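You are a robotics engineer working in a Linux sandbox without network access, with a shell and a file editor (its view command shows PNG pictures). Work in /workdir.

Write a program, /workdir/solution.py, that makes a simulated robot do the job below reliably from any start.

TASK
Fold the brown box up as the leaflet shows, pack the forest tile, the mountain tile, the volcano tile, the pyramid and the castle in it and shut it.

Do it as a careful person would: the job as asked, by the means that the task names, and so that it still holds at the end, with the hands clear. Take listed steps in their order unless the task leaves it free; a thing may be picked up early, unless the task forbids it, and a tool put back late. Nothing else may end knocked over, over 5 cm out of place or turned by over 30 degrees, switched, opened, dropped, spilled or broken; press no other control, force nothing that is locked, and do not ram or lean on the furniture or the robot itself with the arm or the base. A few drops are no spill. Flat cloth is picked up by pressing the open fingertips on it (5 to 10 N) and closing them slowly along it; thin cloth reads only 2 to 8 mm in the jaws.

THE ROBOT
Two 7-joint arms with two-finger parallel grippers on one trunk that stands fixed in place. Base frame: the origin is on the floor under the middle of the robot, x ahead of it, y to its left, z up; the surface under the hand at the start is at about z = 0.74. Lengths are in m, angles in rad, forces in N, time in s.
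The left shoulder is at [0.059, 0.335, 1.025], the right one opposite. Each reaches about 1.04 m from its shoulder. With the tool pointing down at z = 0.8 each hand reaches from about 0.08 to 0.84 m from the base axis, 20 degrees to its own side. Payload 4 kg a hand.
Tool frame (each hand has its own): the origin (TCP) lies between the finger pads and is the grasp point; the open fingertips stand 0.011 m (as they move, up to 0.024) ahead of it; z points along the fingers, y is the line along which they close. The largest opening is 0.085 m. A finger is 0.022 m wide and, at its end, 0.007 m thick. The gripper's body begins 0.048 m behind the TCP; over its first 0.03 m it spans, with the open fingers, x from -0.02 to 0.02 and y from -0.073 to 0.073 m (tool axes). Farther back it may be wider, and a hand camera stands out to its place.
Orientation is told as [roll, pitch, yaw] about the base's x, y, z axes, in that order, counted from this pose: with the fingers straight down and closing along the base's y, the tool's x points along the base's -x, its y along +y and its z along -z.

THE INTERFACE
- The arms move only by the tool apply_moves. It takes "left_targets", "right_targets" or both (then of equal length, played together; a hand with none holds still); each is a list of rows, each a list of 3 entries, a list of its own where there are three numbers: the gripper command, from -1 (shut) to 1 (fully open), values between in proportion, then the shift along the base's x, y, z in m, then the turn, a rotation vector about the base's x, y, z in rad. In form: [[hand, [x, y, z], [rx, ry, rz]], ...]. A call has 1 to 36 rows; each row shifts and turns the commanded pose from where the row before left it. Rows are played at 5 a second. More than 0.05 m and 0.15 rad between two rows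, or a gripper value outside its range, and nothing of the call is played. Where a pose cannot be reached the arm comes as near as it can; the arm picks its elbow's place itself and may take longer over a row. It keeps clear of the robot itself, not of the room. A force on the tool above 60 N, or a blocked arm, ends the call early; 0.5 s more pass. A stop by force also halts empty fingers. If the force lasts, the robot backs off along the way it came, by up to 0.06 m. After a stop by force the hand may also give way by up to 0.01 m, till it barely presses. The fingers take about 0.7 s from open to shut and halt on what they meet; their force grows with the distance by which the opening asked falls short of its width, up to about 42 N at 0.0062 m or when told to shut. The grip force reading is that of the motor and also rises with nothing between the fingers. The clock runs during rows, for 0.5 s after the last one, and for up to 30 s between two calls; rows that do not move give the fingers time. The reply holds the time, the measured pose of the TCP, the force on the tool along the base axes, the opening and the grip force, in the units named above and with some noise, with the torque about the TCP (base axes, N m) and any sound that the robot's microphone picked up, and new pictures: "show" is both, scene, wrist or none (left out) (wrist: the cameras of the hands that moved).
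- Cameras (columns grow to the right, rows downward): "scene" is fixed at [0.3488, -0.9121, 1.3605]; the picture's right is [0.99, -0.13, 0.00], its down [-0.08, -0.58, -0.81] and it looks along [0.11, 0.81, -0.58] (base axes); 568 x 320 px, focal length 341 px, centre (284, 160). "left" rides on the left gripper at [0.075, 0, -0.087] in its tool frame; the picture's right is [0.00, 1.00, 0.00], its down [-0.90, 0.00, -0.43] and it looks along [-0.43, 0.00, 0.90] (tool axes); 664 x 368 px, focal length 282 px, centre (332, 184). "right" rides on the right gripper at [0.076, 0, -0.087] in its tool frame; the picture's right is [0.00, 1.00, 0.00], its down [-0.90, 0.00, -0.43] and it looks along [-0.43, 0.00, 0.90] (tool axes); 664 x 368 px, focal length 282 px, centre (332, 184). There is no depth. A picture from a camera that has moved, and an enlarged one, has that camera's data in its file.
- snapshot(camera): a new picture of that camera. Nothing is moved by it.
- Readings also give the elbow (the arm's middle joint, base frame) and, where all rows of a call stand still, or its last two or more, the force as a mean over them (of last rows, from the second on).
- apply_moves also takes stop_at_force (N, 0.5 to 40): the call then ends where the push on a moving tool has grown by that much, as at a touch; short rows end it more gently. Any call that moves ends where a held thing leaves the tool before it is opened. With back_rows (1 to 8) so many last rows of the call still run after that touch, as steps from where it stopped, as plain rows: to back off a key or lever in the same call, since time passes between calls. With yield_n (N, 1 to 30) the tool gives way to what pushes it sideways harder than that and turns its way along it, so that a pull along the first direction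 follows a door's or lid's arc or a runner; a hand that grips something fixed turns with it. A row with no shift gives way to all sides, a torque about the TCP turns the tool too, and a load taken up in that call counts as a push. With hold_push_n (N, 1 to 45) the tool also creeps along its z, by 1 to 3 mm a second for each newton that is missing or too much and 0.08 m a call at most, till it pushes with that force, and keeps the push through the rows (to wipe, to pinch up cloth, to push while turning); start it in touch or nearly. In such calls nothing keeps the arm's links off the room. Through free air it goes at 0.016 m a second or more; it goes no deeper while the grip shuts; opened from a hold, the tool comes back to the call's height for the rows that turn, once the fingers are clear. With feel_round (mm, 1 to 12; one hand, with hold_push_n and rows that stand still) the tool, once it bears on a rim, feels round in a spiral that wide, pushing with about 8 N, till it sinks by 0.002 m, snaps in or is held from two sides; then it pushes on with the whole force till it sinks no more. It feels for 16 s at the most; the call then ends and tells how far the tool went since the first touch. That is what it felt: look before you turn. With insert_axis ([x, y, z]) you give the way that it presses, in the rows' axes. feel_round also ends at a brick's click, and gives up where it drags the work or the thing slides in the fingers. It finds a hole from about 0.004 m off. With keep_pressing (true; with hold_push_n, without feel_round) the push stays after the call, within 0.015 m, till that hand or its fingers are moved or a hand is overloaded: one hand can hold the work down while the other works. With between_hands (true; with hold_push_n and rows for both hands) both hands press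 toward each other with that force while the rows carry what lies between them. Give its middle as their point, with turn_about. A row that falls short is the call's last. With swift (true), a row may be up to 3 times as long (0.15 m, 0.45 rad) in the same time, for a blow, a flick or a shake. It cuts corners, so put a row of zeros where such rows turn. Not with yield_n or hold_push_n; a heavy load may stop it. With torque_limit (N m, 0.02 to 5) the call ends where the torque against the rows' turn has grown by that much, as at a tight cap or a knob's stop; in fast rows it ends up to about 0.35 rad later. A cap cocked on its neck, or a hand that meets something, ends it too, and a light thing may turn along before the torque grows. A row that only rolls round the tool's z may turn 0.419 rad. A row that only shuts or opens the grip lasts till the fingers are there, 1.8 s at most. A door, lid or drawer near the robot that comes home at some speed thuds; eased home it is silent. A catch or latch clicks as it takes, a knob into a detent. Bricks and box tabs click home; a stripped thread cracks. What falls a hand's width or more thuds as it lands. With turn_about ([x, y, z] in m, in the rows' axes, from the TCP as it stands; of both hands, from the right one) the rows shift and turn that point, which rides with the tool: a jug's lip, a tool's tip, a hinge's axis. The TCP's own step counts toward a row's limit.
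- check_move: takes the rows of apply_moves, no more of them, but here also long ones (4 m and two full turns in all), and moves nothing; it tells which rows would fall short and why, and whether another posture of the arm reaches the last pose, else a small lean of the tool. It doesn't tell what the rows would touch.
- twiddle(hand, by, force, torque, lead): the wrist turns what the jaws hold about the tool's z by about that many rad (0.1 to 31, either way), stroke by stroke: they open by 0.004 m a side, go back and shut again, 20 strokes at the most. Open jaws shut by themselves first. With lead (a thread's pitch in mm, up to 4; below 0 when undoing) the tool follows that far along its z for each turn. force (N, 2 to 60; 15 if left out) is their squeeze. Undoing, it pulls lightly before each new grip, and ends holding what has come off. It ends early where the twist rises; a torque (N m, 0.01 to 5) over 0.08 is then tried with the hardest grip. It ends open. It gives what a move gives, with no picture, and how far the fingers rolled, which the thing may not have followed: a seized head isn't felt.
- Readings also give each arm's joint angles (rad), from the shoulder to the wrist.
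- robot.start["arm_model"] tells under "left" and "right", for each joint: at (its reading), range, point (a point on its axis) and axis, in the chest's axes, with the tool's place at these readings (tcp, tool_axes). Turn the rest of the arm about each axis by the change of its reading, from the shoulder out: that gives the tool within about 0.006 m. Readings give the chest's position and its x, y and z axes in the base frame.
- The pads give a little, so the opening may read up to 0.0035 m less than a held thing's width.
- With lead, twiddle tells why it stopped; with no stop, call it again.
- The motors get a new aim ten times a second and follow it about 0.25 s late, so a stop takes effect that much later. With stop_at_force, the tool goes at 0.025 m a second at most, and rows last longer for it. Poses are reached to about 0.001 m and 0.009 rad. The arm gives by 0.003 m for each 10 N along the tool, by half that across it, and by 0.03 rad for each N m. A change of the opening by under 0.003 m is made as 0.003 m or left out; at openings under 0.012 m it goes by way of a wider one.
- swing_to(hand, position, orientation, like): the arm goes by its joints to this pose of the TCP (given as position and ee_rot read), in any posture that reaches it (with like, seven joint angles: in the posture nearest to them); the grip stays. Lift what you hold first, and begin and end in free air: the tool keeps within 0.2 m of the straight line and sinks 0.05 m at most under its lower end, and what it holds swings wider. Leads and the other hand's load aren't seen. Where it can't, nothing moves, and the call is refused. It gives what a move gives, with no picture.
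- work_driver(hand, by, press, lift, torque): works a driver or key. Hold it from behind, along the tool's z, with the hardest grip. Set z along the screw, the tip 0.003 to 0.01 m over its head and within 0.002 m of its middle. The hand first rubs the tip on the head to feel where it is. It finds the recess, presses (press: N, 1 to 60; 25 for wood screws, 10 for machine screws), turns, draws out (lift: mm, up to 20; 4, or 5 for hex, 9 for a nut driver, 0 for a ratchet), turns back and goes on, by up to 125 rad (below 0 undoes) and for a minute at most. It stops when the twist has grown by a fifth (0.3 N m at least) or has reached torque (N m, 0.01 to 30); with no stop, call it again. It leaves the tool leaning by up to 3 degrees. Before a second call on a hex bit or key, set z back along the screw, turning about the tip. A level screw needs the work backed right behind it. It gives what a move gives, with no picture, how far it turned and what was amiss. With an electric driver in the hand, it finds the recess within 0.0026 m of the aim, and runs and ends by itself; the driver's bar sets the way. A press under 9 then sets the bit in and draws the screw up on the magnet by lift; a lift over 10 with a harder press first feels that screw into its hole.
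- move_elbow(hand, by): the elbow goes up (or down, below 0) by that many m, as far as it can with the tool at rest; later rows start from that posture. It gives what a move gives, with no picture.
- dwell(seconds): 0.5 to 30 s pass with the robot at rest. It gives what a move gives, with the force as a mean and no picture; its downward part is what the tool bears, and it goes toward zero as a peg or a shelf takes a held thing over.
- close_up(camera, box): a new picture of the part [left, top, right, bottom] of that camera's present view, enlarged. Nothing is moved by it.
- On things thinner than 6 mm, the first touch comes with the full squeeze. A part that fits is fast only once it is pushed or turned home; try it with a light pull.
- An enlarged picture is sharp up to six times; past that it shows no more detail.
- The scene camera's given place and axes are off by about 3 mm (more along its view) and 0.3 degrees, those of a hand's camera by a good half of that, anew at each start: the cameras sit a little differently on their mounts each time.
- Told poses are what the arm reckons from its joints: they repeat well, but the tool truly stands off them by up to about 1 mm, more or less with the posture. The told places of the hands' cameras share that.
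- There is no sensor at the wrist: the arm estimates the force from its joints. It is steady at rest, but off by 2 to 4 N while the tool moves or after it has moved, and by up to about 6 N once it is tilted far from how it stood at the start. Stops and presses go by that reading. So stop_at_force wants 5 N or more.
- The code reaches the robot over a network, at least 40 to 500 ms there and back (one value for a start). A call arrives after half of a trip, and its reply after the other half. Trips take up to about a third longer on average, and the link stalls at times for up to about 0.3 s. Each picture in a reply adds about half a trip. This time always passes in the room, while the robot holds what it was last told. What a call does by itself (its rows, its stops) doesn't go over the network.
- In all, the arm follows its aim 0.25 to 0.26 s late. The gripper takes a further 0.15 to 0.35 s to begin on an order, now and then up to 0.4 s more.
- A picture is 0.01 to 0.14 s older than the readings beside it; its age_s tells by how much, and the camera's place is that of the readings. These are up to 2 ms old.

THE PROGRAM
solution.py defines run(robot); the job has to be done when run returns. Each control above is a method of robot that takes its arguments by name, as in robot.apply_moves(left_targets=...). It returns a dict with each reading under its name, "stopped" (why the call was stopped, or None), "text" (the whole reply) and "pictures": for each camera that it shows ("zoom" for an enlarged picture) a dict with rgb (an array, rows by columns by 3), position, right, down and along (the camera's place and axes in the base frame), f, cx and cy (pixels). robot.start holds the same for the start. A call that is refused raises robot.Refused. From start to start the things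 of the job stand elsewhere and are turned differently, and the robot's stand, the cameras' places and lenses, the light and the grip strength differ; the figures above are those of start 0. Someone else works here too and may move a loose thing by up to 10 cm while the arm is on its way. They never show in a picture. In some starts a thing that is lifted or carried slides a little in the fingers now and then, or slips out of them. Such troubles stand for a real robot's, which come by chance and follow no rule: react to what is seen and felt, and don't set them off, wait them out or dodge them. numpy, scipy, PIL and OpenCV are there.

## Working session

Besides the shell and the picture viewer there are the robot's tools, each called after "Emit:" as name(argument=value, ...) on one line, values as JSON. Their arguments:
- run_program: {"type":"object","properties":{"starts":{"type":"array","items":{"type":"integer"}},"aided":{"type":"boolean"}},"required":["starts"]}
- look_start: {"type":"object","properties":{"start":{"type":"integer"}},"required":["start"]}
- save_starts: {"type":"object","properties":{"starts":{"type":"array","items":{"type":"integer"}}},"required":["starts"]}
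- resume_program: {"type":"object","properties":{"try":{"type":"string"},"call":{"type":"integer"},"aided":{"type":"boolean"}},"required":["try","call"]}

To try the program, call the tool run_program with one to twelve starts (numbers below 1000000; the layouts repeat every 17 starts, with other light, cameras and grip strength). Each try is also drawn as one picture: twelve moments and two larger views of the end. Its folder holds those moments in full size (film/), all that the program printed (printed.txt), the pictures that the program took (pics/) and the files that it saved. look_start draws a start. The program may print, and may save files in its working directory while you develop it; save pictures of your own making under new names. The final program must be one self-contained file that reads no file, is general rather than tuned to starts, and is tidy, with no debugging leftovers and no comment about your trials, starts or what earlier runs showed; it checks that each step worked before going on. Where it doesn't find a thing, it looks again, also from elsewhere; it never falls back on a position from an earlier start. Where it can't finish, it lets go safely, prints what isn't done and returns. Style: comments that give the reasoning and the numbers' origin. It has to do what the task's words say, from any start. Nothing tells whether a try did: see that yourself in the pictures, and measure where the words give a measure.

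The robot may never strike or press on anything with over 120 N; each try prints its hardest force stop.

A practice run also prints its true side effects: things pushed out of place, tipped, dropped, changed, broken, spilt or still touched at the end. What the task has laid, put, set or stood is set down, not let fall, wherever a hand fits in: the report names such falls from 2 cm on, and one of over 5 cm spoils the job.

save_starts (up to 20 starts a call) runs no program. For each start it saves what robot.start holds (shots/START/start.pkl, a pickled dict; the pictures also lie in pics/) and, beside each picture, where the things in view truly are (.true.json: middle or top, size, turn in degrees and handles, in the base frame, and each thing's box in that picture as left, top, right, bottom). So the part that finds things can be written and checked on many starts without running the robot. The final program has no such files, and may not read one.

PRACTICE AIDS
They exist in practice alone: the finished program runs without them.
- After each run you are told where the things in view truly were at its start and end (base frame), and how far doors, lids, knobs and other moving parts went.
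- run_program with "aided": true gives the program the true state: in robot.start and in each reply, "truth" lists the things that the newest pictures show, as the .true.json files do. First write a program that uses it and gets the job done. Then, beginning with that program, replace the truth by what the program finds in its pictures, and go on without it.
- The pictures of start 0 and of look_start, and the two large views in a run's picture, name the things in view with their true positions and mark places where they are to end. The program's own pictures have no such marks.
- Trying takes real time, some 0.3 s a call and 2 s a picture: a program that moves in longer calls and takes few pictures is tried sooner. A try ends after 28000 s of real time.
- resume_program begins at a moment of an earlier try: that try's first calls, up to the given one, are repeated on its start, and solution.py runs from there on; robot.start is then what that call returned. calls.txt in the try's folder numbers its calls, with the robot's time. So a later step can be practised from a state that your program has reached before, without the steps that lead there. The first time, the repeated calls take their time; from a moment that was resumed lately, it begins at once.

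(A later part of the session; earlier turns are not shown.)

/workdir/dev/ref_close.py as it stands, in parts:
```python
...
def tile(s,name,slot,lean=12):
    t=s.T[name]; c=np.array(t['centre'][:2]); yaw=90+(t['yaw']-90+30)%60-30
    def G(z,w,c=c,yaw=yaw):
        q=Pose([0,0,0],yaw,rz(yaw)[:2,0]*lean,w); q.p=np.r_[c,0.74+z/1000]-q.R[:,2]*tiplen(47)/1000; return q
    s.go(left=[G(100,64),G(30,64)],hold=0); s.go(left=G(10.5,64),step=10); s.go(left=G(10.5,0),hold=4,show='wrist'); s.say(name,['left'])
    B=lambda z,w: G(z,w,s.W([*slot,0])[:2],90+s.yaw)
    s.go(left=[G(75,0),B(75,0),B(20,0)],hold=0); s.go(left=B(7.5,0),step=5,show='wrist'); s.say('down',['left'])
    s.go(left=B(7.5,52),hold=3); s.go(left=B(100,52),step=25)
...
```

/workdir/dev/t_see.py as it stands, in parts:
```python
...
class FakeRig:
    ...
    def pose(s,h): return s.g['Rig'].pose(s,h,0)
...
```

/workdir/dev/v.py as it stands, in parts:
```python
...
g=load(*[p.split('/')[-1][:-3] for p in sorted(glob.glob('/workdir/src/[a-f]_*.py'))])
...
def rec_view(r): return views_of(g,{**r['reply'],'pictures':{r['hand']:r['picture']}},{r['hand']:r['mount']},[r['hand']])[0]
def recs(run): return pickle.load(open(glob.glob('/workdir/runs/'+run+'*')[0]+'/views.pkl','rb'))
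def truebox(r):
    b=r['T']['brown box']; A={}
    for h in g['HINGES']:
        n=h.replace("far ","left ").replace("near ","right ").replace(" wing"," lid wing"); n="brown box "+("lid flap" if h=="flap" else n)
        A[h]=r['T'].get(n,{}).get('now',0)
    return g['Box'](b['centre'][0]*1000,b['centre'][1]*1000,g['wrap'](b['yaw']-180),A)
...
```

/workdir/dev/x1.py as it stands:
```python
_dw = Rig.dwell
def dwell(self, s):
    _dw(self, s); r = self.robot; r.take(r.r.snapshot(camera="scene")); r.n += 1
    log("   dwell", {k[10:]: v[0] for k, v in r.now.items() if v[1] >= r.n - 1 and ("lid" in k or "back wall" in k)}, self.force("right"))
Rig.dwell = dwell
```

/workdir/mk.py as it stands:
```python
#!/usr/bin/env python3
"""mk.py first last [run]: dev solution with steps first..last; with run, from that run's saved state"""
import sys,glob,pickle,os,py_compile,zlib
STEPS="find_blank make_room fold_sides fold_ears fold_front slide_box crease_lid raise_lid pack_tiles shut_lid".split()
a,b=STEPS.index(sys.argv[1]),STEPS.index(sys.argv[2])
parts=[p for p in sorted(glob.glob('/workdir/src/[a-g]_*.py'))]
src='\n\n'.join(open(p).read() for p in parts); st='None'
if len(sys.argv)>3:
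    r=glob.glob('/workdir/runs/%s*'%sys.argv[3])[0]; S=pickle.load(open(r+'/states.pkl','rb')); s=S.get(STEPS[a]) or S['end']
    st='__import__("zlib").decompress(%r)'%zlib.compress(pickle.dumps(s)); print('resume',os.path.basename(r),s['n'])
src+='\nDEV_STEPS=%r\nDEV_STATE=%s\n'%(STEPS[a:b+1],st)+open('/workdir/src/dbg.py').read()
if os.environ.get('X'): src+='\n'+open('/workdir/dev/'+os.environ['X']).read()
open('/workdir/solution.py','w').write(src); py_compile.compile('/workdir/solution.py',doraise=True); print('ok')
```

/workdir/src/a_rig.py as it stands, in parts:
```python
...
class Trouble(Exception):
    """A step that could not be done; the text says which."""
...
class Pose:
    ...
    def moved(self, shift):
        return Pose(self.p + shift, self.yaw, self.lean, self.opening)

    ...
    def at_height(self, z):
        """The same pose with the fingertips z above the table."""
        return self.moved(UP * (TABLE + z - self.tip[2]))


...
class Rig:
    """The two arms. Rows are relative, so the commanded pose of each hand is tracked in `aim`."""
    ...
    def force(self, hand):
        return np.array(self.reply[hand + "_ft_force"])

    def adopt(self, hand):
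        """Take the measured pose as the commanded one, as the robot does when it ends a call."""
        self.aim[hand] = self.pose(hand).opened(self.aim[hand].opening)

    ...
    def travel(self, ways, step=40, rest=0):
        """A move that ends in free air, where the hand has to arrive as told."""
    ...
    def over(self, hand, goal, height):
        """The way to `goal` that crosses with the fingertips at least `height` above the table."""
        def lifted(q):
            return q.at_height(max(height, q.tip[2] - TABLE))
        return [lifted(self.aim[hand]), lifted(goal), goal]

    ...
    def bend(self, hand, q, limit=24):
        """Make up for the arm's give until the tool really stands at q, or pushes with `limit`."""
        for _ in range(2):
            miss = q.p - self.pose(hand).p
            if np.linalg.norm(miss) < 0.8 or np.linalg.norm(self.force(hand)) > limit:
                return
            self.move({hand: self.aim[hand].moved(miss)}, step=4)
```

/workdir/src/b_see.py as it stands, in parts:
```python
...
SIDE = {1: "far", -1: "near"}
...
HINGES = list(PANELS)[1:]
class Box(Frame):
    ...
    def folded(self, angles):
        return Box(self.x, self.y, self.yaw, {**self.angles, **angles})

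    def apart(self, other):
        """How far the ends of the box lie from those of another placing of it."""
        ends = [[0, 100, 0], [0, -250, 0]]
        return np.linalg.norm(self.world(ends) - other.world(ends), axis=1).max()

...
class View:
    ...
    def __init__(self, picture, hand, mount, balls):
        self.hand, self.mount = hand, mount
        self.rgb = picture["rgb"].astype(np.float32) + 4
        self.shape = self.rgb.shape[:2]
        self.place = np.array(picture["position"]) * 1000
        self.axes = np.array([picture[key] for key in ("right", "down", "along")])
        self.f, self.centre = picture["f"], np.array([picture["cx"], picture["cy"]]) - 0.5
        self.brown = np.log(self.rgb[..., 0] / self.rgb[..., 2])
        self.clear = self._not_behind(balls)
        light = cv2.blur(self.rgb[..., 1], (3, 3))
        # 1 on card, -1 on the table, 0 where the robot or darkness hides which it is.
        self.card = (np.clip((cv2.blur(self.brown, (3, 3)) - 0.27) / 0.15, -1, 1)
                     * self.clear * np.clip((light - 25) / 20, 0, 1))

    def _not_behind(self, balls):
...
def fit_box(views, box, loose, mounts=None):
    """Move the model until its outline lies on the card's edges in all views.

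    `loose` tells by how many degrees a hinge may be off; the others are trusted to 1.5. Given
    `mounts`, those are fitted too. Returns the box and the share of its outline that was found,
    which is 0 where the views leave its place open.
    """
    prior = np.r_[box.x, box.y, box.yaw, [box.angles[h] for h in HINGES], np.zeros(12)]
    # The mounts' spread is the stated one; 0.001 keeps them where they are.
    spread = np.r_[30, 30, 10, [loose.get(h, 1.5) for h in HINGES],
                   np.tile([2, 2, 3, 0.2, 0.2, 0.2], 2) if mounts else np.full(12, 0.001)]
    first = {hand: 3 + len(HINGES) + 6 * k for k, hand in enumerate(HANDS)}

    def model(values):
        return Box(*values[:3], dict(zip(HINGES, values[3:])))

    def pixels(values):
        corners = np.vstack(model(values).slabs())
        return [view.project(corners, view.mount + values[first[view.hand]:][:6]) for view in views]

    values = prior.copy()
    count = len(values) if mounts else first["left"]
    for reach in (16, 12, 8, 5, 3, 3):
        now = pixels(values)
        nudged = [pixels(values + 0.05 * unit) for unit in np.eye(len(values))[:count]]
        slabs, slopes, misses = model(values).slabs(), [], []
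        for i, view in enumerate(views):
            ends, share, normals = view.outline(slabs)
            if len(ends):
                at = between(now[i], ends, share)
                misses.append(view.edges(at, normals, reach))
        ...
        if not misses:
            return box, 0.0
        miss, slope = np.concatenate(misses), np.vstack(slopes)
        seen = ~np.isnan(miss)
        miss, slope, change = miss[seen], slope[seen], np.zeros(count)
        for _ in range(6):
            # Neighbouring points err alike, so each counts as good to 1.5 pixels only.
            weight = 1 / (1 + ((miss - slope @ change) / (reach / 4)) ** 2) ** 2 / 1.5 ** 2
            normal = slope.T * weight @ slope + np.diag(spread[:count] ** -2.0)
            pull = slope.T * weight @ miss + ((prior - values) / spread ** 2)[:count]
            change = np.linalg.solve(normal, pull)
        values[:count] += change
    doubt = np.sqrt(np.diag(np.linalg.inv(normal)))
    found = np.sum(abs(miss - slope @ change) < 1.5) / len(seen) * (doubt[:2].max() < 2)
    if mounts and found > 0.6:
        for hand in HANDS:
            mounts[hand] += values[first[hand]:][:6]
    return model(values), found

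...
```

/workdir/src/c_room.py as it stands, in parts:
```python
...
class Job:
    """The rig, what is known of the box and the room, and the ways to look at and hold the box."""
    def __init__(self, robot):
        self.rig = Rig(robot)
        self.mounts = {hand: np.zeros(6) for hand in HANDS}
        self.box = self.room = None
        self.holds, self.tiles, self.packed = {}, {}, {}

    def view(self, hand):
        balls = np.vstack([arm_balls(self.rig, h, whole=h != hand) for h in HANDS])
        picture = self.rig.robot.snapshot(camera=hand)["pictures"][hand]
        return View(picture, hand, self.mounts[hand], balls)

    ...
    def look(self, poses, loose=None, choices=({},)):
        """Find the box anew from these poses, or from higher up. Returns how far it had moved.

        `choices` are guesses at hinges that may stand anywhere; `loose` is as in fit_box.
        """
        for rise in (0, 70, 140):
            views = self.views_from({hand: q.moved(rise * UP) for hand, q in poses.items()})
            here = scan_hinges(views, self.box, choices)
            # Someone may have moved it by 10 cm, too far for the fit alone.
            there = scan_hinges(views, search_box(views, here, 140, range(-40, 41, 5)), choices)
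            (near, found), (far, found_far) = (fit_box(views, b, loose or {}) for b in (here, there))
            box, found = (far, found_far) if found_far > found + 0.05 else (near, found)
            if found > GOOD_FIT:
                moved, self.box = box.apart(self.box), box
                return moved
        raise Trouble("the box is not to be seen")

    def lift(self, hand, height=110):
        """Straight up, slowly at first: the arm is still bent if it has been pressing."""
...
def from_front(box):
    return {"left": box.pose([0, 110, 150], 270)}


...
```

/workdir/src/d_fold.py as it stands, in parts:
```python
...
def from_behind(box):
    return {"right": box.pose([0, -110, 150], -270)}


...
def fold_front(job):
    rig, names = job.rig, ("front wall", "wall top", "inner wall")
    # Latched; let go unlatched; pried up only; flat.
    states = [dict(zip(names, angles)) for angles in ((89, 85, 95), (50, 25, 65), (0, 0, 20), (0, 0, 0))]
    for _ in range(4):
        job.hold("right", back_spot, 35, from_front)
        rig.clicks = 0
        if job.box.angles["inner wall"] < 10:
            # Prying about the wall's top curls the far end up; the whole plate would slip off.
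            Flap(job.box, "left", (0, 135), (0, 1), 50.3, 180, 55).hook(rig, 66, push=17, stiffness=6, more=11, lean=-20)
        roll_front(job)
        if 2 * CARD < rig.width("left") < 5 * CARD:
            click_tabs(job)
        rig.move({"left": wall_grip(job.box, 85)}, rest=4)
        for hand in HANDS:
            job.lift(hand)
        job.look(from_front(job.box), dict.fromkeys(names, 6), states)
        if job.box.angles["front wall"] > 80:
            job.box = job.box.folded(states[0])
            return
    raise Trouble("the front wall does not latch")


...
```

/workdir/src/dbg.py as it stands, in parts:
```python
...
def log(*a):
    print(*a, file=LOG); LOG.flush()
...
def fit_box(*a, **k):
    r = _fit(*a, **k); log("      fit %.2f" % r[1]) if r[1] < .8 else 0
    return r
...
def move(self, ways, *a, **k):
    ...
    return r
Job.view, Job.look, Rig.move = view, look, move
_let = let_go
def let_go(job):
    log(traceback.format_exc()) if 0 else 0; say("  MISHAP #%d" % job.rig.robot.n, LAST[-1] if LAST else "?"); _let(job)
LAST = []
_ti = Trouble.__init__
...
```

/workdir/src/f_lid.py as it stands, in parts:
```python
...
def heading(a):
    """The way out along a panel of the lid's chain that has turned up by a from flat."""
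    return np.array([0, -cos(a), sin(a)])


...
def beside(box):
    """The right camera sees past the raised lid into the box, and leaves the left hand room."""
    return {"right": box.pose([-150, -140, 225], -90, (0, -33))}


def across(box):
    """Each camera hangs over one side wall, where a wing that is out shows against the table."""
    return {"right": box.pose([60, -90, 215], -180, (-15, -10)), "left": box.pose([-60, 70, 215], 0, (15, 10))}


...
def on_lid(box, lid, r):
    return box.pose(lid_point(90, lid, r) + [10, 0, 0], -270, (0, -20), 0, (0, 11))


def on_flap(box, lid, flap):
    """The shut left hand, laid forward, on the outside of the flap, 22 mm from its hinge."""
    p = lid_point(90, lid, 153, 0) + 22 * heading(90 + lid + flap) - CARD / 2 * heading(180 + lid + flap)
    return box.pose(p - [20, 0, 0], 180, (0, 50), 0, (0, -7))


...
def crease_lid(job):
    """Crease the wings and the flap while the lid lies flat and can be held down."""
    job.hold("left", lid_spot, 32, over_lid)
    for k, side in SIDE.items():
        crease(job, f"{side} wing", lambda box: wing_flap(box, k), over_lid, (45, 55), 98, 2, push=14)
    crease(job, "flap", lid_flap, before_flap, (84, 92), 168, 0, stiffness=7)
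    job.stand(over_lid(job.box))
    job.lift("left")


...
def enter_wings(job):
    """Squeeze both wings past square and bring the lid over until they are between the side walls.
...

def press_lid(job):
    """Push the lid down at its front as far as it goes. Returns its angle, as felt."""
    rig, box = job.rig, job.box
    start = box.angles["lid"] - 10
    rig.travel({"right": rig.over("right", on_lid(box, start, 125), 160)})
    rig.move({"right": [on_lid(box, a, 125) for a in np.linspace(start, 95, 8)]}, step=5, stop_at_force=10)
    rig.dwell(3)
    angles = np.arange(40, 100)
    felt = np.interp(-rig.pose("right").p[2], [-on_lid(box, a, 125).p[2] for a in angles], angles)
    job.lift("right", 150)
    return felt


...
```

```bash
cd /workdir; python3 - <<'E'
import re
def sub(f,a,b):
    s=open(f).read(); assert s.count(a)==1,(f,a,s.count(a)); open(f,'w').write(s.replace(a,b))
f='src/b_see.py'
sub(f,'''        # 1 on card, -1 on the table, 0 where the robot or darkness hides which it is.
        self.card = (np.clip((cv2.blur(self.brown, (3, 3)) - 0.27) / 0.15, -1, 1)
                     * self.clear * np.clip((light - 25) / 20, 0, 1))
''','''        # 1 on card, -1 on the table, 0 where the robot hides which it is. Whatever is dark looks
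        # grey, so it takes more light to tell the table than the card.
        self.card = self.clear * np.clip((cv2.blur(self.brown, (3, 3)) - 0.27) / 0.15,
                                         -np.clip((light - 25) / 20, 0, 1), np.clip((light - 12) / 10, 0, 1))
''')
sub(f,'''    # The mounts' spread is the stated one; 0.001 keeps them where they are.
    spread = np.r_[30, 30, 10, [loose.get(h, 1.5) for h in HINGES],
                   np.tile([2, 2, 3, 0.2, 0.2, 0.2], 2) if mounts else np.full(12, 0.001)]
''','''    # The two arms' reckonings differ by up to 3 mm, so where both look, the left camera may shift
    # by the stated spread of its mount.
    shifting = 2 if mounts else len({view.hand for view in views}) - 1
    spread = np.r_[30, 30, 10, [loose.get(h, 1.5) for h in HINGES], [2, 2, 3, 0.2, 0.2, 0.2] * shifting]
''')
sub(f,'''    count = len(values) if mounts else first["left"]
''','''    count = len(spread)
''')
sub(f,'''np.diag(spread[:count] ** -2.0)
            pull = slope.T * weight @ miss + ((prior - values) / spread ** 2)[:count]
''','''np.diag(spread ** -2.0)
            pull = slope.T * weight @ miss + (prior - values)[:count] / spread ** 2
''')
f='src/f_lid.py'
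s=open(f).read(); i=s.index('def press_lid(job):')
s=s[:i]+'''def lid_angle(job, r):
    """The lid's angle, from the height of the right hand that presses on it."""
    angles = np.arange(40, 100)
    return np.interp(-job.rig.pose("right").p[2], [-on_lid(job.box, a, r).p[2] for a in angles], angles)


def tuck_flap(job):
    """Push the flap in as the lid comes down, or at 74 degrees it would land on the front wall.

    The lid is pressed near its hinge: that takes more force, which keeps the box from sliding.
    Returns whether the flap went in.
    """
    rig, box = job.rig, job.box
    ready = on_flap(box, 68, 60).moved(box.R @ [0, 30, 60])
    rig.travel({"right": rig.over("right", on_lid(box, box.angles["lid"] - 15, 55), 150),
                "left": rig.over("left", ready, 150) + [on_flap(box, 68, 60)]})
    rig.move({"right": on_lid(box, 68, 55)}, step=4)
    rig.move({"right": on_lid(box, 71, 55), "left": on_flap(box, 69, 122)}, step=4)
    rig.move({"right": on_lid(box, 78, 55), "left": on_flap(box, 77, 120)}, step=3)
    rig.bend("right", on_lid(box, 78, 55), limit=12)
    rig.travel({"left": [on_flap(box, 77, 120).moved(box.R @ [0, 50, 30]), ready.at_height(150)]}, step=20)
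    rig.move({"right": on_lid(box, 90, 55)}, step=3, stop_at_force=8)
    felt = lid_angle(job, 55)
    job.lift("right", 130)
    return felt > 78


def press_lid(job):
    """Push the lid home at its front."""
    rig, box = job.rig, job.box
    rig.travel({"right": rig.over("right", on_lid(box, 68, 125), 130)})
    rig.move({"right": [on_lid(box, a, 125) for a in (76, 84, 90, 95)]}, step=5, stop_at_force=10)
    rig.dwell(3)
    job.lift("right", 150)


def shut_lid(job):
    wings = [f"{side} wing" for side in SIDE.values()]

    def look():
        choices = [{"back wall": back, "lid": lid, "flap": flap, wings[0]: far, wings[1]: near}
                   for back, lid, flap in ((50, 25, 94), (88, 55, 94), (88, 65, 94), (88, 75, 94),
                                           (88, 90, 94), (88, 84, 55))
                   for far in (55, 88) for near in (55, 88)]
        job.look(across(job.box), {"back wall": 4, "lid": 8, "flap": 6, **dict.fromkeys(wings, 6)}, choices)
        return job.box.angles

    if job.box.angles["back wall"] < 70:
        job.look(beside(job.box), {"back wall": 4, "lid": 4})
        enter_wings(job)
    for _ in range(5):
        angles = look()
        if min(angles[wing] for wing in wings) < 72:
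            raise Trouble("a wing of the lid did not go in")
        if angles["flap"] < 75:
            raise Trouble("the lid's flap did not go in")
        if angles["lid"] > 86:
            return
        if angles["lid"] > 78 or tuck_flap(job):
            press_lid(job)
    raise Trouble("the lid does not stay shut")
'''
s=s.replace('(84, 92), 168, 0, stiffness=7)','(94, 99), 170, 1, stiffness=7)').replace("outside of the flap, 22 mm","outside of the flap, 20 mm").replace("+ 22 * heading(90 + lid + flap)","+ 20 * heading(90 + lid + flap)")
open(f,'w').write(s)
E
cat dev/t_see.py | head -50
cat > dev/t_ac.py <<'E'
"re-fit the two-camera looks of a run"
from v import *
for run in sys.argv[1:]:
    R=recs(run); wings=["far wing","near wing"]
    for a,b in zip(R,R[1:]):
        if a['hand']=='right' and b['hand']=='left' and b['n']==a['n']+1 and a['box'] and a['box'][3]['back wall']>30:
            V=[rec_view(a),rec_view(b)]; B=g['Box'](*a['box'])
            choices = [{"back wall": back, "lid": lid, "flap": flap, wings[0]: far, wings[1]: near}
                   for back, lid, flap in ((50, 25, 94), (88, 55, 94), (88, 65, 94), (88, 75, 94),(88, 90, 94), (88, 84, 55)) for far in (55, 88) for near in (55, 88)]
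            loose={"back wall": 4, "lid": 8, "flap": 6, **dict.fromkeys(wings, 6)}
            here=g['scan_hinges'](V,B,choices); there=g['scan_hinges'](V,g['search_box'](V,here,140,range(-40,41,5)),choices)
            T=truebox(b); N=["back wall","lid","flap"]+wings
            print(run,a['n'],'true',np.array([T.x,T.y,T.yaw]),np.array([T.angles[n] for n in N]))
            for S in (here,there):
                F,q=g['fit_box'](V,S,loose); print('     ',np.array([S.angles[n] for n in N]),'->',np.array([F.x,F.y,F.yaw]),np.array([F.angles[n] for n in N]),round(q,2))
E
cd dev; python3 t_ac.py 065_start54 065_start67 064
```

```text
import pickle,sys,time,numpy as np,cv2
from PIL import Image
sys.path.insert(0,'/workdir')
def load(*parts):
    g={}; exec(compile('\n'.join(open(f'/workdir/src/{p}.py').read() for p in parts),'src','exec'),g); return g
def draw(g,view,box,gain=1.4):
    im=(255*np.clip((view.rgb-4)/255,0,1)**(1/gain)).astype('u1').copy()
    im[view.clear<.5]=im[view.clear<.5]//2+np.array([0,0,90],'u1')
    if box is not None:
        sl=box.slabs(); e,s,n=view.outline(sl)
        if len(e):
            at=g['between'](view.project(np.vstack(sl)),e,s); m=view.edges(at,n,3)
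            for p,d in zip(at,m): cv2.circle(im,(int(round(p[0])),int(round(p[1]))),1,(255,0,0) if np.isnan(d) else (0,255,0) if abs(d)<1.5 else (255,255,0),-1)
    return im
def grid(ims,cols,scale=1,out='/workdir/pics/m.png'):
    ims=list(ims); ims+=[ims[0]*0]*(-len(ims)%cols)
    m=np.vstack([np.hstack(ims[k:k+cols]) for k in range(0,len(ims),cols)])
    Image.fromarray(m).resize((int(m.shape[1]*scale),int(m.shape[0]*scale)),Image.LANCZOS).save(out)
class FakeRig:
    def __init__(s,g,reply): s.g=g; s.reply=reply
    def pose(s,h): return s.g['Rig'].pose(s,h,0)
    def width(s,h): return s.reply[h+'_gripper_width']*1000
def views_of(g,reply,mounts,hands=('left','right')):
    r=FakeRig(g,reply)
    return [g['View'](reply['pictures'][h],h,mounts[h],np.vstack([g['arm_balls'](r,o,o!=h) for o in g['HANDS']])) for h in hands]
if __name__=='__main__':
    np.set_printoptions(precision=2,suppress=True,linewidth=200)
    g=load('a_rig','b_see'); ims=[]
    for s in (20,22,30,32):
        b,o=pickle.load(open(f'runs/053_start{s}/survey.pkl','rb')); M={h:np.zeros(6) for h in g['HANDS']}
        t=time.time(); V=sum([views_of(g,r,M) for r in o],[]); t1=time.time()
        B=g['search_box'](V[:4],g['Box'](500,-150,0),300,range(-180,180,6)); t2=time.time()
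        tr=np.array([b['centre'][0]*1000,b['centre'][1]*1000,g['wrap'](b['yaw']-180)]); e=lambda B: np.array([B.x,B.y,B.yaw])-tr
        print(s,'coarse',e(B))
        B,q=g['fit_box'](V[:4],B,{}); print('  fit',e(B),round(q,2)); t3=time.time()
        B,q=g['fit_box'](V,B,dict.fromkeys(g['HINGES'],.3),M); print('  cal',e(B),round(q,2),M, np.array(list(B.angles.values())))
        for v in V: B1,q=g['fit_box']([v],B,{}); print('     one',e(B1),round(q,2))
        print('  time',t1-t,t2-t1,t3-t2)
        if s==22: ims=[draw(g,v,B) for v in V]
    grid(ims,2)
065_start54 365 true [ 499. -139.    4.] [90.5 55.8 85.9 86.5 86.6]
      [88 55 94 55 88] -> [ 501.  -138.4    3.7] [91.1 60.5 95.1 82.2 88. ] 0.89
      [88 65 94 88 88] -> [ 503.8 -138.2    3.9] [91.1 59.  94.8 87.8 88. ] 0.88
065_start54 385 true [ 500. -137.    3.] [90.5 74.1 85.  87.1 87.2]
      [88 75 94 88 88] -> [ 501.8 -135.6    3. ] [90.9 75.  94.9 88.  88. ] 0.88
      [88 75 94 88 88] -> [ 501.8 -135.6    3. ] [90.9 75.  94.9 88.  88. ] 0.88
065_start54 393 true [ 501. -136.    3.] [90.5 74.  84.8 87.1 87.2]
      [88 75 94 88 88] -> [ 502.7 -134.6    2.8] [90.3 75.1 94.9 88.  88. ] 0.87
      [88 75 94 88 88] -> [ 502.7 -134.6    2.7] [90.5 75.1 94.9 88.  88. ] 0.87
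065_start54 403 true [ 501. -134.    3.] [90.5 75.3 79.6 87.2 87.2]
      [88 75 94 88 88] -> [ 503.2 -133.4    2.9] [90.1 76.5 94.9 88.  88. ] 0.88
      [88 90 94 88 88] -> [ 502.5 -121.7    3.2] [81.6 88.6 94.  88.  88. ] 0.67
065_start54 411 true [ 502. -134.    3.] [90.5 75.3 79.4 87.2 87.2]
      [88 75 94 88 88] -> [ 503.5 -132.6    2.9] [89.6 76.6 94.8 88.  88. ] 0.9
      [88 90 94 88 88] -> [ 503.  -122.2    3.1] [85.5 88.6 94.  88.  88. ] 0.72
065_start54 422 true [ 502. -133.    3.] [90.5 82.5 58.9 87.4 87.4]
      [88 84 55 88 88] -> [ 502.6 -132.     3.2] [90.4 83.2 58.7 88.  88. ] 0.93
      [88 90 94 88 88] -> [ 502.5 -127.9    3.1] [89.2 88.3 94.  88.  88. ] 0.66
065_start54 430 true [ 502. -133.    3.] [89.9 84.1 52.8 87.5 87.5]
      [88 90 94 88 88] -> [ 502.3 -124.3    3.2] [84.2 88.9 94.  88.  88. ] 0.71
      [88 90 94 88 88] -> [ 502.3 -124.3    3.2] [84.2 88.9 94.  88.  88. ] 0.71
065_start67 372 true [476.  12.   3.] [90.5 56.5 91.2 86.5 86.5]
      [88 55 94 55 88] -> [474.9  12.3   2.9] [88.  56.  94.  75.3 88. ] 0.69
      [88 65 94 55 88] -> [476.1  12.4   3.1] [90.4 55.8 94.  55.3 88. ] 0.66
065_start67 390 true [477.  15.   3.] [90.5 73.5 91.2 87.1 87.1]
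      [88 75 94 88 88] -> [477.9  15.4   2.5] [88.4 73.4 94.9 88.  88. ] 0.85
      [88 75 94 88 88] -> [477.9  15.4   2.5] [88.5 73.3 94.9 88.  88. ] 0.84
065_start67 398 true [478.  16.   3.] [90.5 73.4 91.2 87.1 87.1]
      [88 75 94 88 88] -> [479.3  16.2   2.6] [88.9 72.9 94.9 88.  88. ] 0.88
      [88 75 94 88 88] -> [479.3  16.2   2.6] [88.9 72.9 94.9 88.  88. ] 0.88
065_start67 409 true [479.  16.   3.] [90.5 85.8 94.4 87.5 87.5]
      [88 90 94 88 88] -> [479.4  16.9   2.8] [88.3 88.3 94.  88.  88. ] 0.91
      [88 90 94 88 88] -> [479.4  16.9   2.8] [88.3 88.3 94.  88.  88. ] 0.91
065_start67 417 true [479.  17.   3.] [90.5 92.  94.3 87.8 87.8]
      [88 90 94 88 88] -> [478.4  16.7   2.7] [87.6 88.4 94.  88.  88. ] 0.91
      [88 90 94 88 88] -> [478.4  16.7   2.7] [87.6 88.4 94.  88.  88. ] 0.91
064 334 true [ 557. -133.    3.] [90.5 56.3 94.  86.6 86.6]
      [88 55 94 55 88] -> [ 559.7 -131.3    2.7] [89.  58.  94.1 78.9 88. ] 0.72
      [88 55 94 88 88] -> [ 560.3 -131.4    3. ] [88.8 56.2 94.1 88.  88. ] 0.82
064 343 true [ 558. -131.    3.] [90.5 73.5 94.  87.1 87.1]
      [88 65 94 88 88] -> [ 558.7 -130.2    2.9] [89.5 73.6 94.4 88.  88. ] 0.86
      [88 65 94 88 88] -> [ 558.7 -130.2    2.9] [89.5 73.6 94.4 88.  88. ] 0.86
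064 353 true [ 559. -131.    3.] [90.5 85.7 94.9 87.5 87.5]
      [88 90 94 88 88] -> [ 559.2 -129.3    2.9] [89.2 88.3 94.  88.  88. ] 0.88
      [88 90 94 88 88] -> [ 559.2 -129.3    2.9] [89.2 88.3 94.  88.  88. ] 0.88
064 362 true [ 559. -130.    3.] [90.4 87.6 94.7 87.6 87.6]
      [88 90 94 88 88] -> [ 559.5 -129.     3. ] [89.3 88.3 94.  88.  88. ] 0.89
      [88 90 94 88 88] -> [ 559.5 -129.     3. ] [89.3 88.3 94.  88.  88. ] 0.89
064 373 true [ 560. -130.    3.] [90.5 87.6 94.7 87.6 87.6]
      [88 90 94 88 88] -> [ 559.9 -128.3    3.1] [89.  88.2 94.  88.  88. ] 0.94
      [88 90 94 88 88] -> [ 559.9 -128.3    3.1] [89.  88.2 94.  88.  88. ] 0.94
064 382 true [ 560. -129.    3.] [90.4 87.6 94.6 87.6 87.6]
      [88 90 94 88 88] -> [ 559.8 -128.     3.1] [88.8 88.2 94.  88.  88. ] 0.92
      [88 90 94 88 88] -> [ 559.8 -128.     3.1] [88.8 88.2 94.  88.  88. ] 0.92
064 393 true [ 560. -129.    3.] [90.5 87.6 94.5 87.6 87.6]
      [88 90 94 88 88] -> [ 560.  -127.8    3.1] [89.  88.2 94.  88.  88. ] 0.92
      [88 90 94 88 88] -> [ 560.  -127.8    3.1] [89.  88.2 94.  88.  88. ] 0.92
064 402 true [ 560. -129.    3.] [90.3 87.7 94.3 87.6 87.6]
      [88 90 94 88 88] -> [ 559.9 -127.7    3.1] [88.8 88.2 94.  88.  88. ] 0.93
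      [88 90 94 88 88] -> [ 559.9 -127.7    3.1] [88.8 88.2 94.  88.  88. ] 0.93
064 412 true [ 560. -129.    3.] [90.5 87.6 94.3 87.6 87.6]
      [88 90 94 88 88] -> [ 560.3 -127.7    3.1] [89.1 88.2 94.  88.  88. ] 0.92
      [88 90 94 88 88] -> [ 560.3 -127.7    3.1] [89.1 88.2 94.  88.  88. ] 0.92
```

```bash
cd /workdir; cat > dev/t_ac.py <<'E'
"re-fit the two-camera looks of a run"
from v import *
for run in sys.argv[1:]:
    R=recs(run); wings=["far wing","near wing"]; last=None
    for a,b in zip(R,R[1:]):
        if a['hand']=='right' and b['hand']=='left' and b['n']==a['n']+1 and a['box'] and a['box'][3]['back wall']>30:
            V=[rec_view(a),rec_view(b)]; B=last or g['Box'](*a['box'])
            choices = [{"back wall": 89, "lid": lid, "flap": 94, wings[0]: 87, wings[1]: 87} for lid in (55,65,75,90)]
            loose={"back wall": 3, "lid": 8}
            t=time.time()
            here=g['scan_hinges'](V,B,choices); there=g['scan_hinges'](V,g['search_box'](V,here,140,range(-40,41,5)),choices)
            T=truebox(b); N=["back wall","lid","flap"]+wings
            (F,q),(F2,q2)=[g['fit_box'](V,S,loose) for S in (here,there)]
            if q2>q+.05: F,q=F2,q2
            o=[g['fit_box'](V,F.folded({n:55}),{**loose,n:10}) for n in N[2:]]; last=F
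            print(run,a['n'],'true',np.array([T.angles[n] for n in N]),'err',np.array([F.x-T.x,F.y-T.y,F.yaw-T.yaw]),np.array([F.angles[n] for n in N[:2]]),round(q,2),'out:',[(round(b.angles[n]),round(float(k),2)) for n,(b,k) in zip(N[2:],o)],'%.1fs'%(time.time()-t))
E
cd dev; python3 t_ac.py 065_start54 065_start67 064
```

```text
065_start54 365 true [90.5 55.8 85.9 86.5 86.6] err [ 4.7  0.7 -0.1] [91.1 58.4] 0.88 out: [(58, 0.76), (86, 0.89), (80, 0.88)] 0.6s
065_start54 385 true [90.5 74.1 85.  87.1 87.2] err [ 2.2  1.4 -0. ] [90.8 75. ] 0.89 out: [(55, 0.81), (82, 0.91), (81, 0.89)] 0.6s
065_start54 393 true [90.5 74.  84.8 87.1 87.2] err [ 1.8  1.4 -0.2] [90.6 75. ] 0.91 out: [(59, 0.9), (82, 0.92), (81, 0.91)] 0.6s
065_start54 403 true [90.5 75.3 79.6 87.2 87.2] err [ 1.8  0.7 -0.1] [90.6 76.4] 0.91 out: [(55, 0.83), (82, 0.92), (82, 0.9)] 0.6s
065_start54 411 true [90.5 75.3 79.4 87.2 87.2] err [ 1.1  1.4 -0.2] [90.5 76.3] 0.92 out: [(79, 0.91), (82, 0.92), (82, 0.91)] 0.6s
065_start54 422 true [90.5 82.5 58.9 87.4 87.4] err [0.6 3.7 0.1] [89.7 90.8] 0.77 out: [(54, 0.96), (82, 0.84), (84, 0.84)] 0.6s
065_start54 430 true [89.9 84.1 52.8 87.5 87.5] err [0.6 5.9 0.3] [89.  91.7] 0.75 out: [(51, 0.89), (55, 0.7), (55, 0.7)] 0.6s
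065_start67 372 true [90.5 56.5 91.2 86.5 86.5] err [ 1.   0.6 -0.1] [88.4 52.3] 0.75 out: [(54, 0.7), (82, 0.75), (75, 0.74)] 0.6s
065_start67 390 true [90.5 73.5 91.2 87.1 87.1] err [ 0.9  0.3 -0.4] [89.3 73. ] 0.85 out: [(55, 0.78), (82, 0.87), (77, 0.86)] 0.6s
065_start67 398 true [90.5 73.4 91.2 87.1 87.1] err [ 1.3  0.1 -0.4] [89.6 72.8] 0.88 out: [(55, 0.83), (83, 0.9), (76, 0.86)] 0.6s
065_start67 409 true [90.5 85.8 94.4 87.5 87.5] err [ 0.4  0.8 -0.3] [89.  88.6] 0.9 out: [(67, 0.89), (81, 0.89), (78, 0.9)] 0.6s
065_start67 417 true [90.5 92.  94.3 87.8 87.8] err [ 0.4 -0.4 -0.3] [89.1 89.4] 0.89 out: [(65, 0.89), (82, 0.92), (77, 0.9)] 0.5s
064 334 true [90.5 56.3 94.  86.6 86.6] err [ 3.3  1.5 -0. ] [89.3 56. ] 0.82 out: [(56, 0.82), (55, 0.72), (78, 0.83)] 0.6s
064 343 true [90.5 73.5 94.  87.1 87.1] err [ 0.7  0.7 -0.1] [89.9 73.4] 0.86 out: [(59, 0.83), (83, 0.87), (82, 0.87)] 0.5s
064 353 true [90.5 85.7 94.9 87.5 87.5] err [ 0.4  1.6 -0. ] [89.6 90.8] 0.87 out: [(66, 0.91), (83, 0.86), (85, 0.92)] 0.5s
064 362 true [90.4 87.6 94.7 87.6 87.6] err [0.5 0.8 0. ] [89.4 89.8] 0.93 out: [(65, 0.91), (83, 0.91), (81, 0.89)] 0.5s
064 373 true [90.5 87.6 94.7 87.6 87.6] err [0.  1.4 0.1] [89.3 89.2] 0.87 out: [(66, 0.89), (83, 0.92), (82, 0.92)] 0.5s
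064 382 true [90.4 87.6 94.6 87.6 87.6] err [-0.1  0.7  0.1] [89.2 90.2] 0.91 out: [(66, 0.86), (83, 0.87), (81, 0.84)] 0.5s
064 393 true [90.5 87.6 94.5 87.6 87.6] err [0.4 0.9 0.1] [89.3 89.4] 0.88 out: [(66, 0.87), (83, 0.93), (82, 0.87)] 0.5s
064 402 true [90.3 87.7 94.3 87.6 87.6] err [-0.1  1.   0.1] [89.2 90.2] 0.88 out: [(66, 0.9), (83, 0.87), (83, 0.93)] 0.5s
064 412 true [90.5 87.6 94.3 87.6 87.6] err [0.4 1.  0.1] [89.4 90.9] 0.92 out: [(64, 0.91), (83, 0.88), (83, 0.93)] 0.5s
```

```bash
cd /workdir; python3 - <<'E'
def sub(f,a,b):
    s=open(f).read(); assert s.count(a)==1,(f,a,s.count(a)); open(f,'w').write(s.replace(a,b))
f='src/c_room.py'
sub(f,'''                moved, self.box = box.apart(self.box), box
''','''                moved, self.box, self.seen = box.apart(self.box), box, (views, found)
''')
sub(f,'''        self.box = self.room = None
''','''        self.box = self.room = self.seen = None
''')
f='src/f_lid.py'
s=open(f).read(); i=s.index('def press_lid(job):')
s=s[:i]+'''def press_lid(job):
    """Push the lid home at its front. Returns how far it went."""
    rig, box = job.rig, job.box
    rig.travel({"right": rig.over("right", on_lid(box, 68, 125), 130)})
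    rig.move({"right": [on_lid(box, a, 125) for a in (76, 84, 90, 95)]}, step=5, stop_at_force=10)
    rig.dwell(3)
    felt = lid_angle(job, 125)
    job.lift("right", 150)
    return felt


def look_at_lid(job):
    """See how far the lid has come over, and that nothing of it hangs outside the walls."""
    tucked = {"far wing": 87, "near wing": 87, "flap": 94}
    loose = {"back wall": 3, "lid": 8}
    choices = [{"back wall": 89, "lid": lid, **tucked} for lid in (45, 55, 65, 75, 90)]
    job.look(across(job.box), loose, choices + [{"back wall": 50, "lid": 20, "far wing": 55, "near wing": 55}])
    if job.box.angles["back wall"] < 75:
        raise Trouble("the lid springs back")
    views, found = job.seen
    for name in tucked:
        # The board is as brown as the card, so only a clearly better outline counts.
        other, found_other = fit_box(views, job.box.folded({name: 55}), {**loose, name: 10})
        if other.angles[name] < 62 and found_other > found + 0.08:
            raise Trouble(f"the {name} did not go in")


def shut_lid(job):
    if job.box.angles["back wall"] < 75:
        job.look(beside(job.box), {"back wall": 4, "lid": 4})
        enter_wings(job)
    felt = 0
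    for _ in range(5):
        look_at_lid(job)
        if felt > 87 and job.box.angles["lid"] > 85:
            return
        if job.box.angles["lid"] > 79 or tuck_flap(job):
            felt = press_lid(job)
    raise Trouble("the lid does not stay shut")
'''
open(f,'w').write(s)
f='src/dbg.py'
sub(f,'''Job.view, Job.look, Rig.move = view, look, move
''','''Job.view, Job.look, Rig.move = view, look, move
_la = lid_angle
def lid_angle(job, r):
    a = _la(job, r); log("  felt lid %.1f at r=%d" % (a, r), job.rig.force("right")); return a
''')
E
X=x1.py ./mk.py shut_lid shut_lid 065_start54
```

```text
resume 065_start54 351
ok
```

Emit:
resume_program(try="065_start54", call=351, aided=true)

```text
start 54: the program ran to its end; ended at 878 s after 32 calls; force stops 0; side effects: none; picture: runs/069_start54/film.png
truly, at the start (base frame, m): brown box middle [0.468, -0.114, 0.741], turned 145.0 degrees; forest tile middle [0.541, 0.226, 0.756], turned 10.0 degrees; brown box inside top [0.467, -0.115, 0.743], turned 145.0 degrees; mountain tile middle [0.457, 0.212, 0.756], turned 10.0 degrees; volcano tile middle [0.373, 0.197, 0.756], turned 10.0 degrees; pyramid middle [0.515, 0.141, 0.756], turned 10.0 degrees; castle middle [0.426, 0.125, 0.756], turned 10.0 degrees; brown box left side middle [0.567, -0.183, 0.741], turned to 0.0 degrees (shut 90.0, open 0.0); brown box front wall middle [0.528, -0.027, 0.741], turned to -0.0 degrees (shut 90.0, open 0.0); brown box left front ear middle [0.628, -0.094, 0.741], turned to -0.0 degrees (shut 90.0, open 0.0); brown box wall top middle [0.544, -0.004, 0.741], turned to -0.0 degrees (shut 90.0, open 0.0); brown box left back ear middle [0.507, -0.27, 0.741], turned to 0.0 degrees (shut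 90.0, open 0.0); brown box back wall middle [0.407, -0.201, 0.741], turned to -0.0 degrees (shut 90.0, open 0.0); brown box inner wall middle [0.56, 0.019, 0.741], turned to -0.0 degrees (shut 90.0, open 0.0); brown box right side middle [0.368, -0.045, 0.741], turned to 0.0 degrees (shut 90.0, open 0.0); brown box right front ear middle [0.429, 0.043, 0.741], turned to -0.0 degrees (shut 90.0, open 0.0)
truly, at the end (base frame, m): brown box middle [0.497, -0.137, 0.741], turned -177.0 degrees; brown box inside top [0.497, -0.139, 0.743], turned -177.0 degrees; brown box wall top middle [0.492, -0.059, 0.791], turned to 81.9 degrees (shut 90.0, open 0.0); brown box lid middle [0.497, -0.142, 0.787], turned to 92.0 degrees (shut 90.0, open 0.0); brown box inner wall middle [0.492, -0.063, 0.767], turned to 97.2 degrees (shut 90.0, open 0.0); brown box front wall middle [0.492, -0.056, 0.766], turned to 89.5 degrees (shut 90.0, open 0.0); brown box lid flap middle [0.493, -0.066, 0.764], turned to 88.3 degrees (shut 90.0, open 0.0); brown box back wall middle [0.502, -0.219, 0.766], turned to 90.4 degrees (shut 90.0, open 0.0); brown box right lid wing middle [0.404, -0.145, 0.768], turned to 87.8 degrees (shut 90.0, open 0.0); brown box right side middle [0.4, -0.143, 0.766], turned to 89.5 degrees (shut 90.0, open 0.0); brown box left lid wing middle [0.59, -0.134, 0.768], turned to 87.8 degrees (shut 90.0, open 0.0); brown box left side middle [0.593, -0.132, 0.766], turned to 89.5 degrees (shut 90.0, open 0.0); brown box left front ear middle [0.559, -0.055, 0.766], turned to 89.6 degrees (shut 90.0, open 0.0); brown box right back ear middle [0.433, -0.22, 0.766], turned to 89.9 degrees (shut 90.0, open 0.0); box leaflet middle [0.819, -0.141, 0.873], turned -102.0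 degrees; tile board middle [0.464, 0.172, 0.743], turned 100.0 degrees
truly, parts that move: brown box left side turns from 90 (shut) to 0 (open) degrees: 0 at the start, 0 to 146.5 on the way, 89.5 at the end; brown box front wall turns from 90 (shut) to 0 (open) degrees: -0 at the start, -0.2 to 90.6 on the way, 89.5 at the end; brown box left front ear turns from 90 (shut) to 0 (open) degrees: -0 at the start, -27.9 to 147.6 on the way, 89.6 at the end; brown box wall top turns from 90 (shut) to 0 (open) degrees: -0 at the start, -0.1 to 82.4 on the way, 81.9 at the end; brown box left back ear turns from 90 (shut) to 0 (open) degrees: 0 at the start, -27.9 to 147.7 on the way, 90 at the end; brown box back wall turns from 90 (shut) to 0 (open) degrees: -0 at the start, -0.8 to 90.5 on the way, 90.4 at the end; brown box inner wall turns from 90 (shut) to 0 (open) degrees: -0 at the start, -0 to 128.6 on the way, 97.2 at the end; brown box right side turns from 90 (shut) to 0 (open) degrees: 0 at the start, 0 to 148.9 on the way, 89.5 at the end
done t=877 fw 90 wt 82 iw 97 bw 90 lid 92 flap 88 fs 90 ffe 90 fbe 90 fW 88 ns 90 nfe 90 nbe 90 nW 88
```

```bash
cd /workdir; ./L 069; ./mk.py fold_front fold_front 065_start62
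```

```text
== shut_lid #351 t=806
  look #352 [ 489.5 -155.3    0.9] err [ 1.5  3.7 -0.1] bw 41/? lid 19/16 flap 91/86 fW 55/? nW 50/51
     #356 l F[-4.6  1.1  2.8] e[-5.9 -1.4  0.1] w0.0
     #357 l F[0.5 0.5 5.7] e[-3.2  0.  -1.6] w0.0
   #358 stopped in row 3 (right hand): the held thing left the tool; the commanded pose is now the measured one
      fit 0.79
  look #365 [ 499.4 -137.9    3.4] err [3.4 1.1 0.4] bw 91/90 lid 60/57 flap 94/86 fW 86/87 nW 87/87
      fit 0.79
     #367 r F[-0.6 -2.3  5.8] e[ 1.6 -1.7  3.4] w0.0
     #368 r F[-0.5 -1.1  4.5] e[ 1.4 -1.   2.6] w0.0
     #369 r F[-1.8 -1.8  6. ] e[ 1.3 -0.9  4.1] w0.0
     #370 r F[-1.4 -3.1 12.6] e[ 2.5 -1.6  7.9] w0.0
     #372 r F[-2.3 -3.  12.5] e[ 1.4 -1.   7.7] w0.0
  felt lid 81.9 at r=55 [-2.3 -3.  12.5]
   dwell {'right lid wing': 87.8, 'lid flap': 88.3, 'lid': 92.0, 'left lid wing': 87.8, 'back wall': 90.4} [-0.3 -1.6  0.2]
  felt lid 88.5 at r=125 [-0.3 -1.6  0.2]
  look #383 [ 498.9 -135.7    3.6] err [1.9 1.3 0.6] bw 90/90 lid 91/92 flap 94/88 fW 86/88 nW 86/88
== end #383 t=877
done t=877 fw 90 wt 82 iw 97 bw 90 lid 92 flap 88 fs 90 ffe 90 fbe 90 fW 88 ns 90 nfe 90 nbe 90 nW 88
resume 065_start62 140
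ok
```

```bash
cd /workdir; python3 - <<'E'
def sub(f,a,b):
    s=open(f).read(); assert s.count(a)==1,(f,a,s.count(a)); open(f,'w').write(s.replace(a,b))
f='src/f_lid.py'
sub(f,'''    rig.dwell(3)
    felt = lid_angle(job, 125)
''','''    # The stop lets the hand off the lid, so it is made to bear on it again.
    rig.move({"right": rig.aim["right"]}, rest=15, hold_push_n=12)
    rig.adopt("right")
    felt = lid_angle(job, 125)
''')
sub(f,"if felt > 87 and","if felt > 86 and")
f='src/d_fold.py'
sub(f,'job.look(from_front(job.box), dict.fromkeys(names, 6), states)','job.look({**from_front(job.box), **from_behind(job.box)}, dict.fromkeys(names, 6), states)')
sub(f,'((89, 85, 95), (50, 25, 65), (0, 0, 20), (0, 0, 0))','((89, 83, 97), (50, 25, 65), (50, 50, 40), (0, 0, 25), (0, 0, 0))')
E
./mk.py fold_front fold_front 065_start62
```

```text
resume 065_start62 140
ok
```

Emit:
resume_program(try="065_start62", call=140, aided=true)

```text
start 62: the program ran to its end; ended at 367 s after 29 calls; force stops 0; side effects: none; picture: runs/070_start62/film.png
truly, at the start (base frame, m): brown box middle [0.515, -0.268, 0.741], turned -144.0 degrees; forest tile middle [0.482, 0.046, 0.756], turned -171.0 degrees; brown box inside top [0.516, -0.269, 0.743], turned -144.0 degrees; mountain tile middle [0.566, 0.059, 0.756], turned -171.0 degrees; volcano tile middle [0.65, 0.072, 0.756], turned -171.0 degrees; pyramid middle [0.509, 0.131, 0.756], turned -171.0 degrees; castle middle [0.598, 0.145, 0.756], turned -171.0 degrees; brown box back wall middle [0.577, -0.354, 0.741], turned to -0.0 degrees (shut 90.0, open 0.0); brown box left side middle [0.613, -0.197, 0.741], turned to 0.0 degrees (shut 90.0, open 0.0); brown box left back ear middle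 [0.675, -0.283, 0.741], turned to 0.0 degrees (shut 90.0, open 0.0); brown box front wall middle [0.453, -0.182, 0.741], turned to -0.0 degrees (shut 90.0, open 0.0); brown box left front ear middle [0.55, -0.11, 0.741], turned to -0.0 degrees (shut 90.0, open 0.0); tile board middle [0.56, 0.098, 0.743], turned -81.0 degrees; brown box right side middle [0.417, -0.339, 0.741], turned to 0.0 degrees (shut 90.0, open 0.0); brown box wall top middle [0.436, -0.159, 0.741], turned to -0.0 degrees (shut 90.0, open 0.0); brown box right back ear middle [0.479, -0.425, 0.741], turned to 0.0 degrees (shut 90.0, open 0.0)
truly, at the end (base frame, m): brown box middle [0.49, -0.241, 0.741], turned 180.0 degrees; forest tile middle [0.482, 0.046, 0.756], turned -171.0 degrees; brown box inside top [0.49, -0.242, 0.743], turned 180.0 degrees; pyramid middle [0.509, 0.131, 0.756], turned -171.0 degrees; brown box wall top middle [0.49, -0.162, 0.791], turned to 82.3 degrees (shut 90.0, open 0.0); brown box front wall middle [0.49, -0.159, 0.766], turned to 89.5 degrees (shut 90.0, open 0.0); brown box inner wall middle [0.49, -0.166, 0.767], turned to 96.8 degrees (shut 90.0, open 0.0); brown box left back ear middle [0.559, -0.321, 0.767], turned to 85.3 degrees (shut 90.0, open 0.0); brown box right back ear middle [0.42, -0.32, 0.766], turned to 86.0 degrees (shut 90.0, open 0.0); brown box back wall middle [0.489, -0.347, 0.742], turned to 0.0 degrees (shut 90.0, open 0.0); brown box lid middle [0.488, -0.448, 0.742], turned to -0.0 degrees (shut 90.0, open 0.0); brown box left side middle [0.587, -0.241, 0.766], turned to 88.8 degrees (shut 90.0, open 0.0); brown box right side middle [0.393, -0.24, 0.766], turned to 89.4 degrees (shut 90.0, open 0.0); brown box left lid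 wing middle [0.599, -0.452, 0.742], turned to 0.1 degrees (shut 90.0, open 0.0); brown box right lid wing middle [0.377, -0.45, 0.742], turned to 0.1 degrees (shut 90.0, open 0.0); brown box lid flap middle [0.488, -0.544, 0.742], turned to 0.0 degrees (shut 90.0, open 0.0)
truly, parts that move: brown box back wall turns from 90 (shut) to 0 (open) degrees: -0 at the start, -0.8 to 0.3 on the way, 0 at the end; brown box left side turns from 90 (shut) to 0 (open) degrees: 0 at the start, 0 to 89.1 on the way, 88.8 at the end; brown box left back ear turns from 90 (shut) to 0 (open) degrees: 0 at the start, 0 to 85.5 on the way, 85.3 at the end; brown box front wall turns from 90 (shut) to 0 (open) degrees: -0 at the start, -0.2 to 90.6 on the way, 89.5 at the end; brown box left front ear turns from 90 (shut) to 0 (open) degrees: -0 at the start, -0 to 90.1 on the way, 89.6 at the end; brown box right side turns from 90 (shut) to 0 (open) degrees: 0 at the start, 0 to 89.6 on the way, 89.4 at the end; brown box wall top turns from 90 (shut) to 0 (open) degrees: -0 at the start, -0.1 to 82.4 on the way, 82.3 at the end; brown box right back ear turns from 90 (shut) to 0 (open) degrees: 0 at the start, 0 to 86.2 on the way, 86 at the end
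done t=366 fw 90 wt 82 iw 97 bw 0 lid -0 flap 0 fs 89 ffe 90 fbe 85 fW 0 ns 89 nfe 90 nbe 86 nW 0
```

```bash
cd /workdir; A=1 ./L 070
```

```text
== fold_front #140 t=307
     #142 l F[-0.2 14.7  5.8] e[ 3.2 10.6  1.4] w57.2
     #143 l F[ 0.  16.9  5.2] e[ 3.7 12.5  0.9] w57.6
     #144 l F[ 3.5 11.3 14.1] e[ 6.3  7.  10. ] w57.6
     #148 l F[1.3 1.1 5. ] e[ 1.3 -0.3  2.5] w51.1
     #149 l F[-0.1 -0.3  7.6] e[ 1.5 -2.4  6.3] w19.6
     #150 l F[-0.2 -0.1  6.7] e[ 1.4 -1.5  3.6] w11.2
     #155 r F[1.9 2.7 2.6] e[-2.7 -1.1 -0.1] w0.0
     #157 r F[ 0.4 -0.1 20.5] e[ 3.2 -0.3  7.8] w0.0
     #158 r F[ 0.3 -0.4 26.3] e[ 3.7 -0.1 10.2] w0.0
   #160 heard: click, click
  look #169 [ 489.3 -240.6   -0.5] err [-0.7  0.4 -0.5] fw 91/90 wt 83/82 iw 97/97 fs 90/89 ns 89/89
== end #169 t=366
done t=366 fw 90 wt 82 iw 97 bw 0 lid -0 flap 0 fs 89 ffe 90 fbe 85 fW 0 ns 89 nfe 90 nbe 86 nW 0
```

```bash
cd /workdir; ./mk.py find_blank shut_lid
```

```text
ok
```

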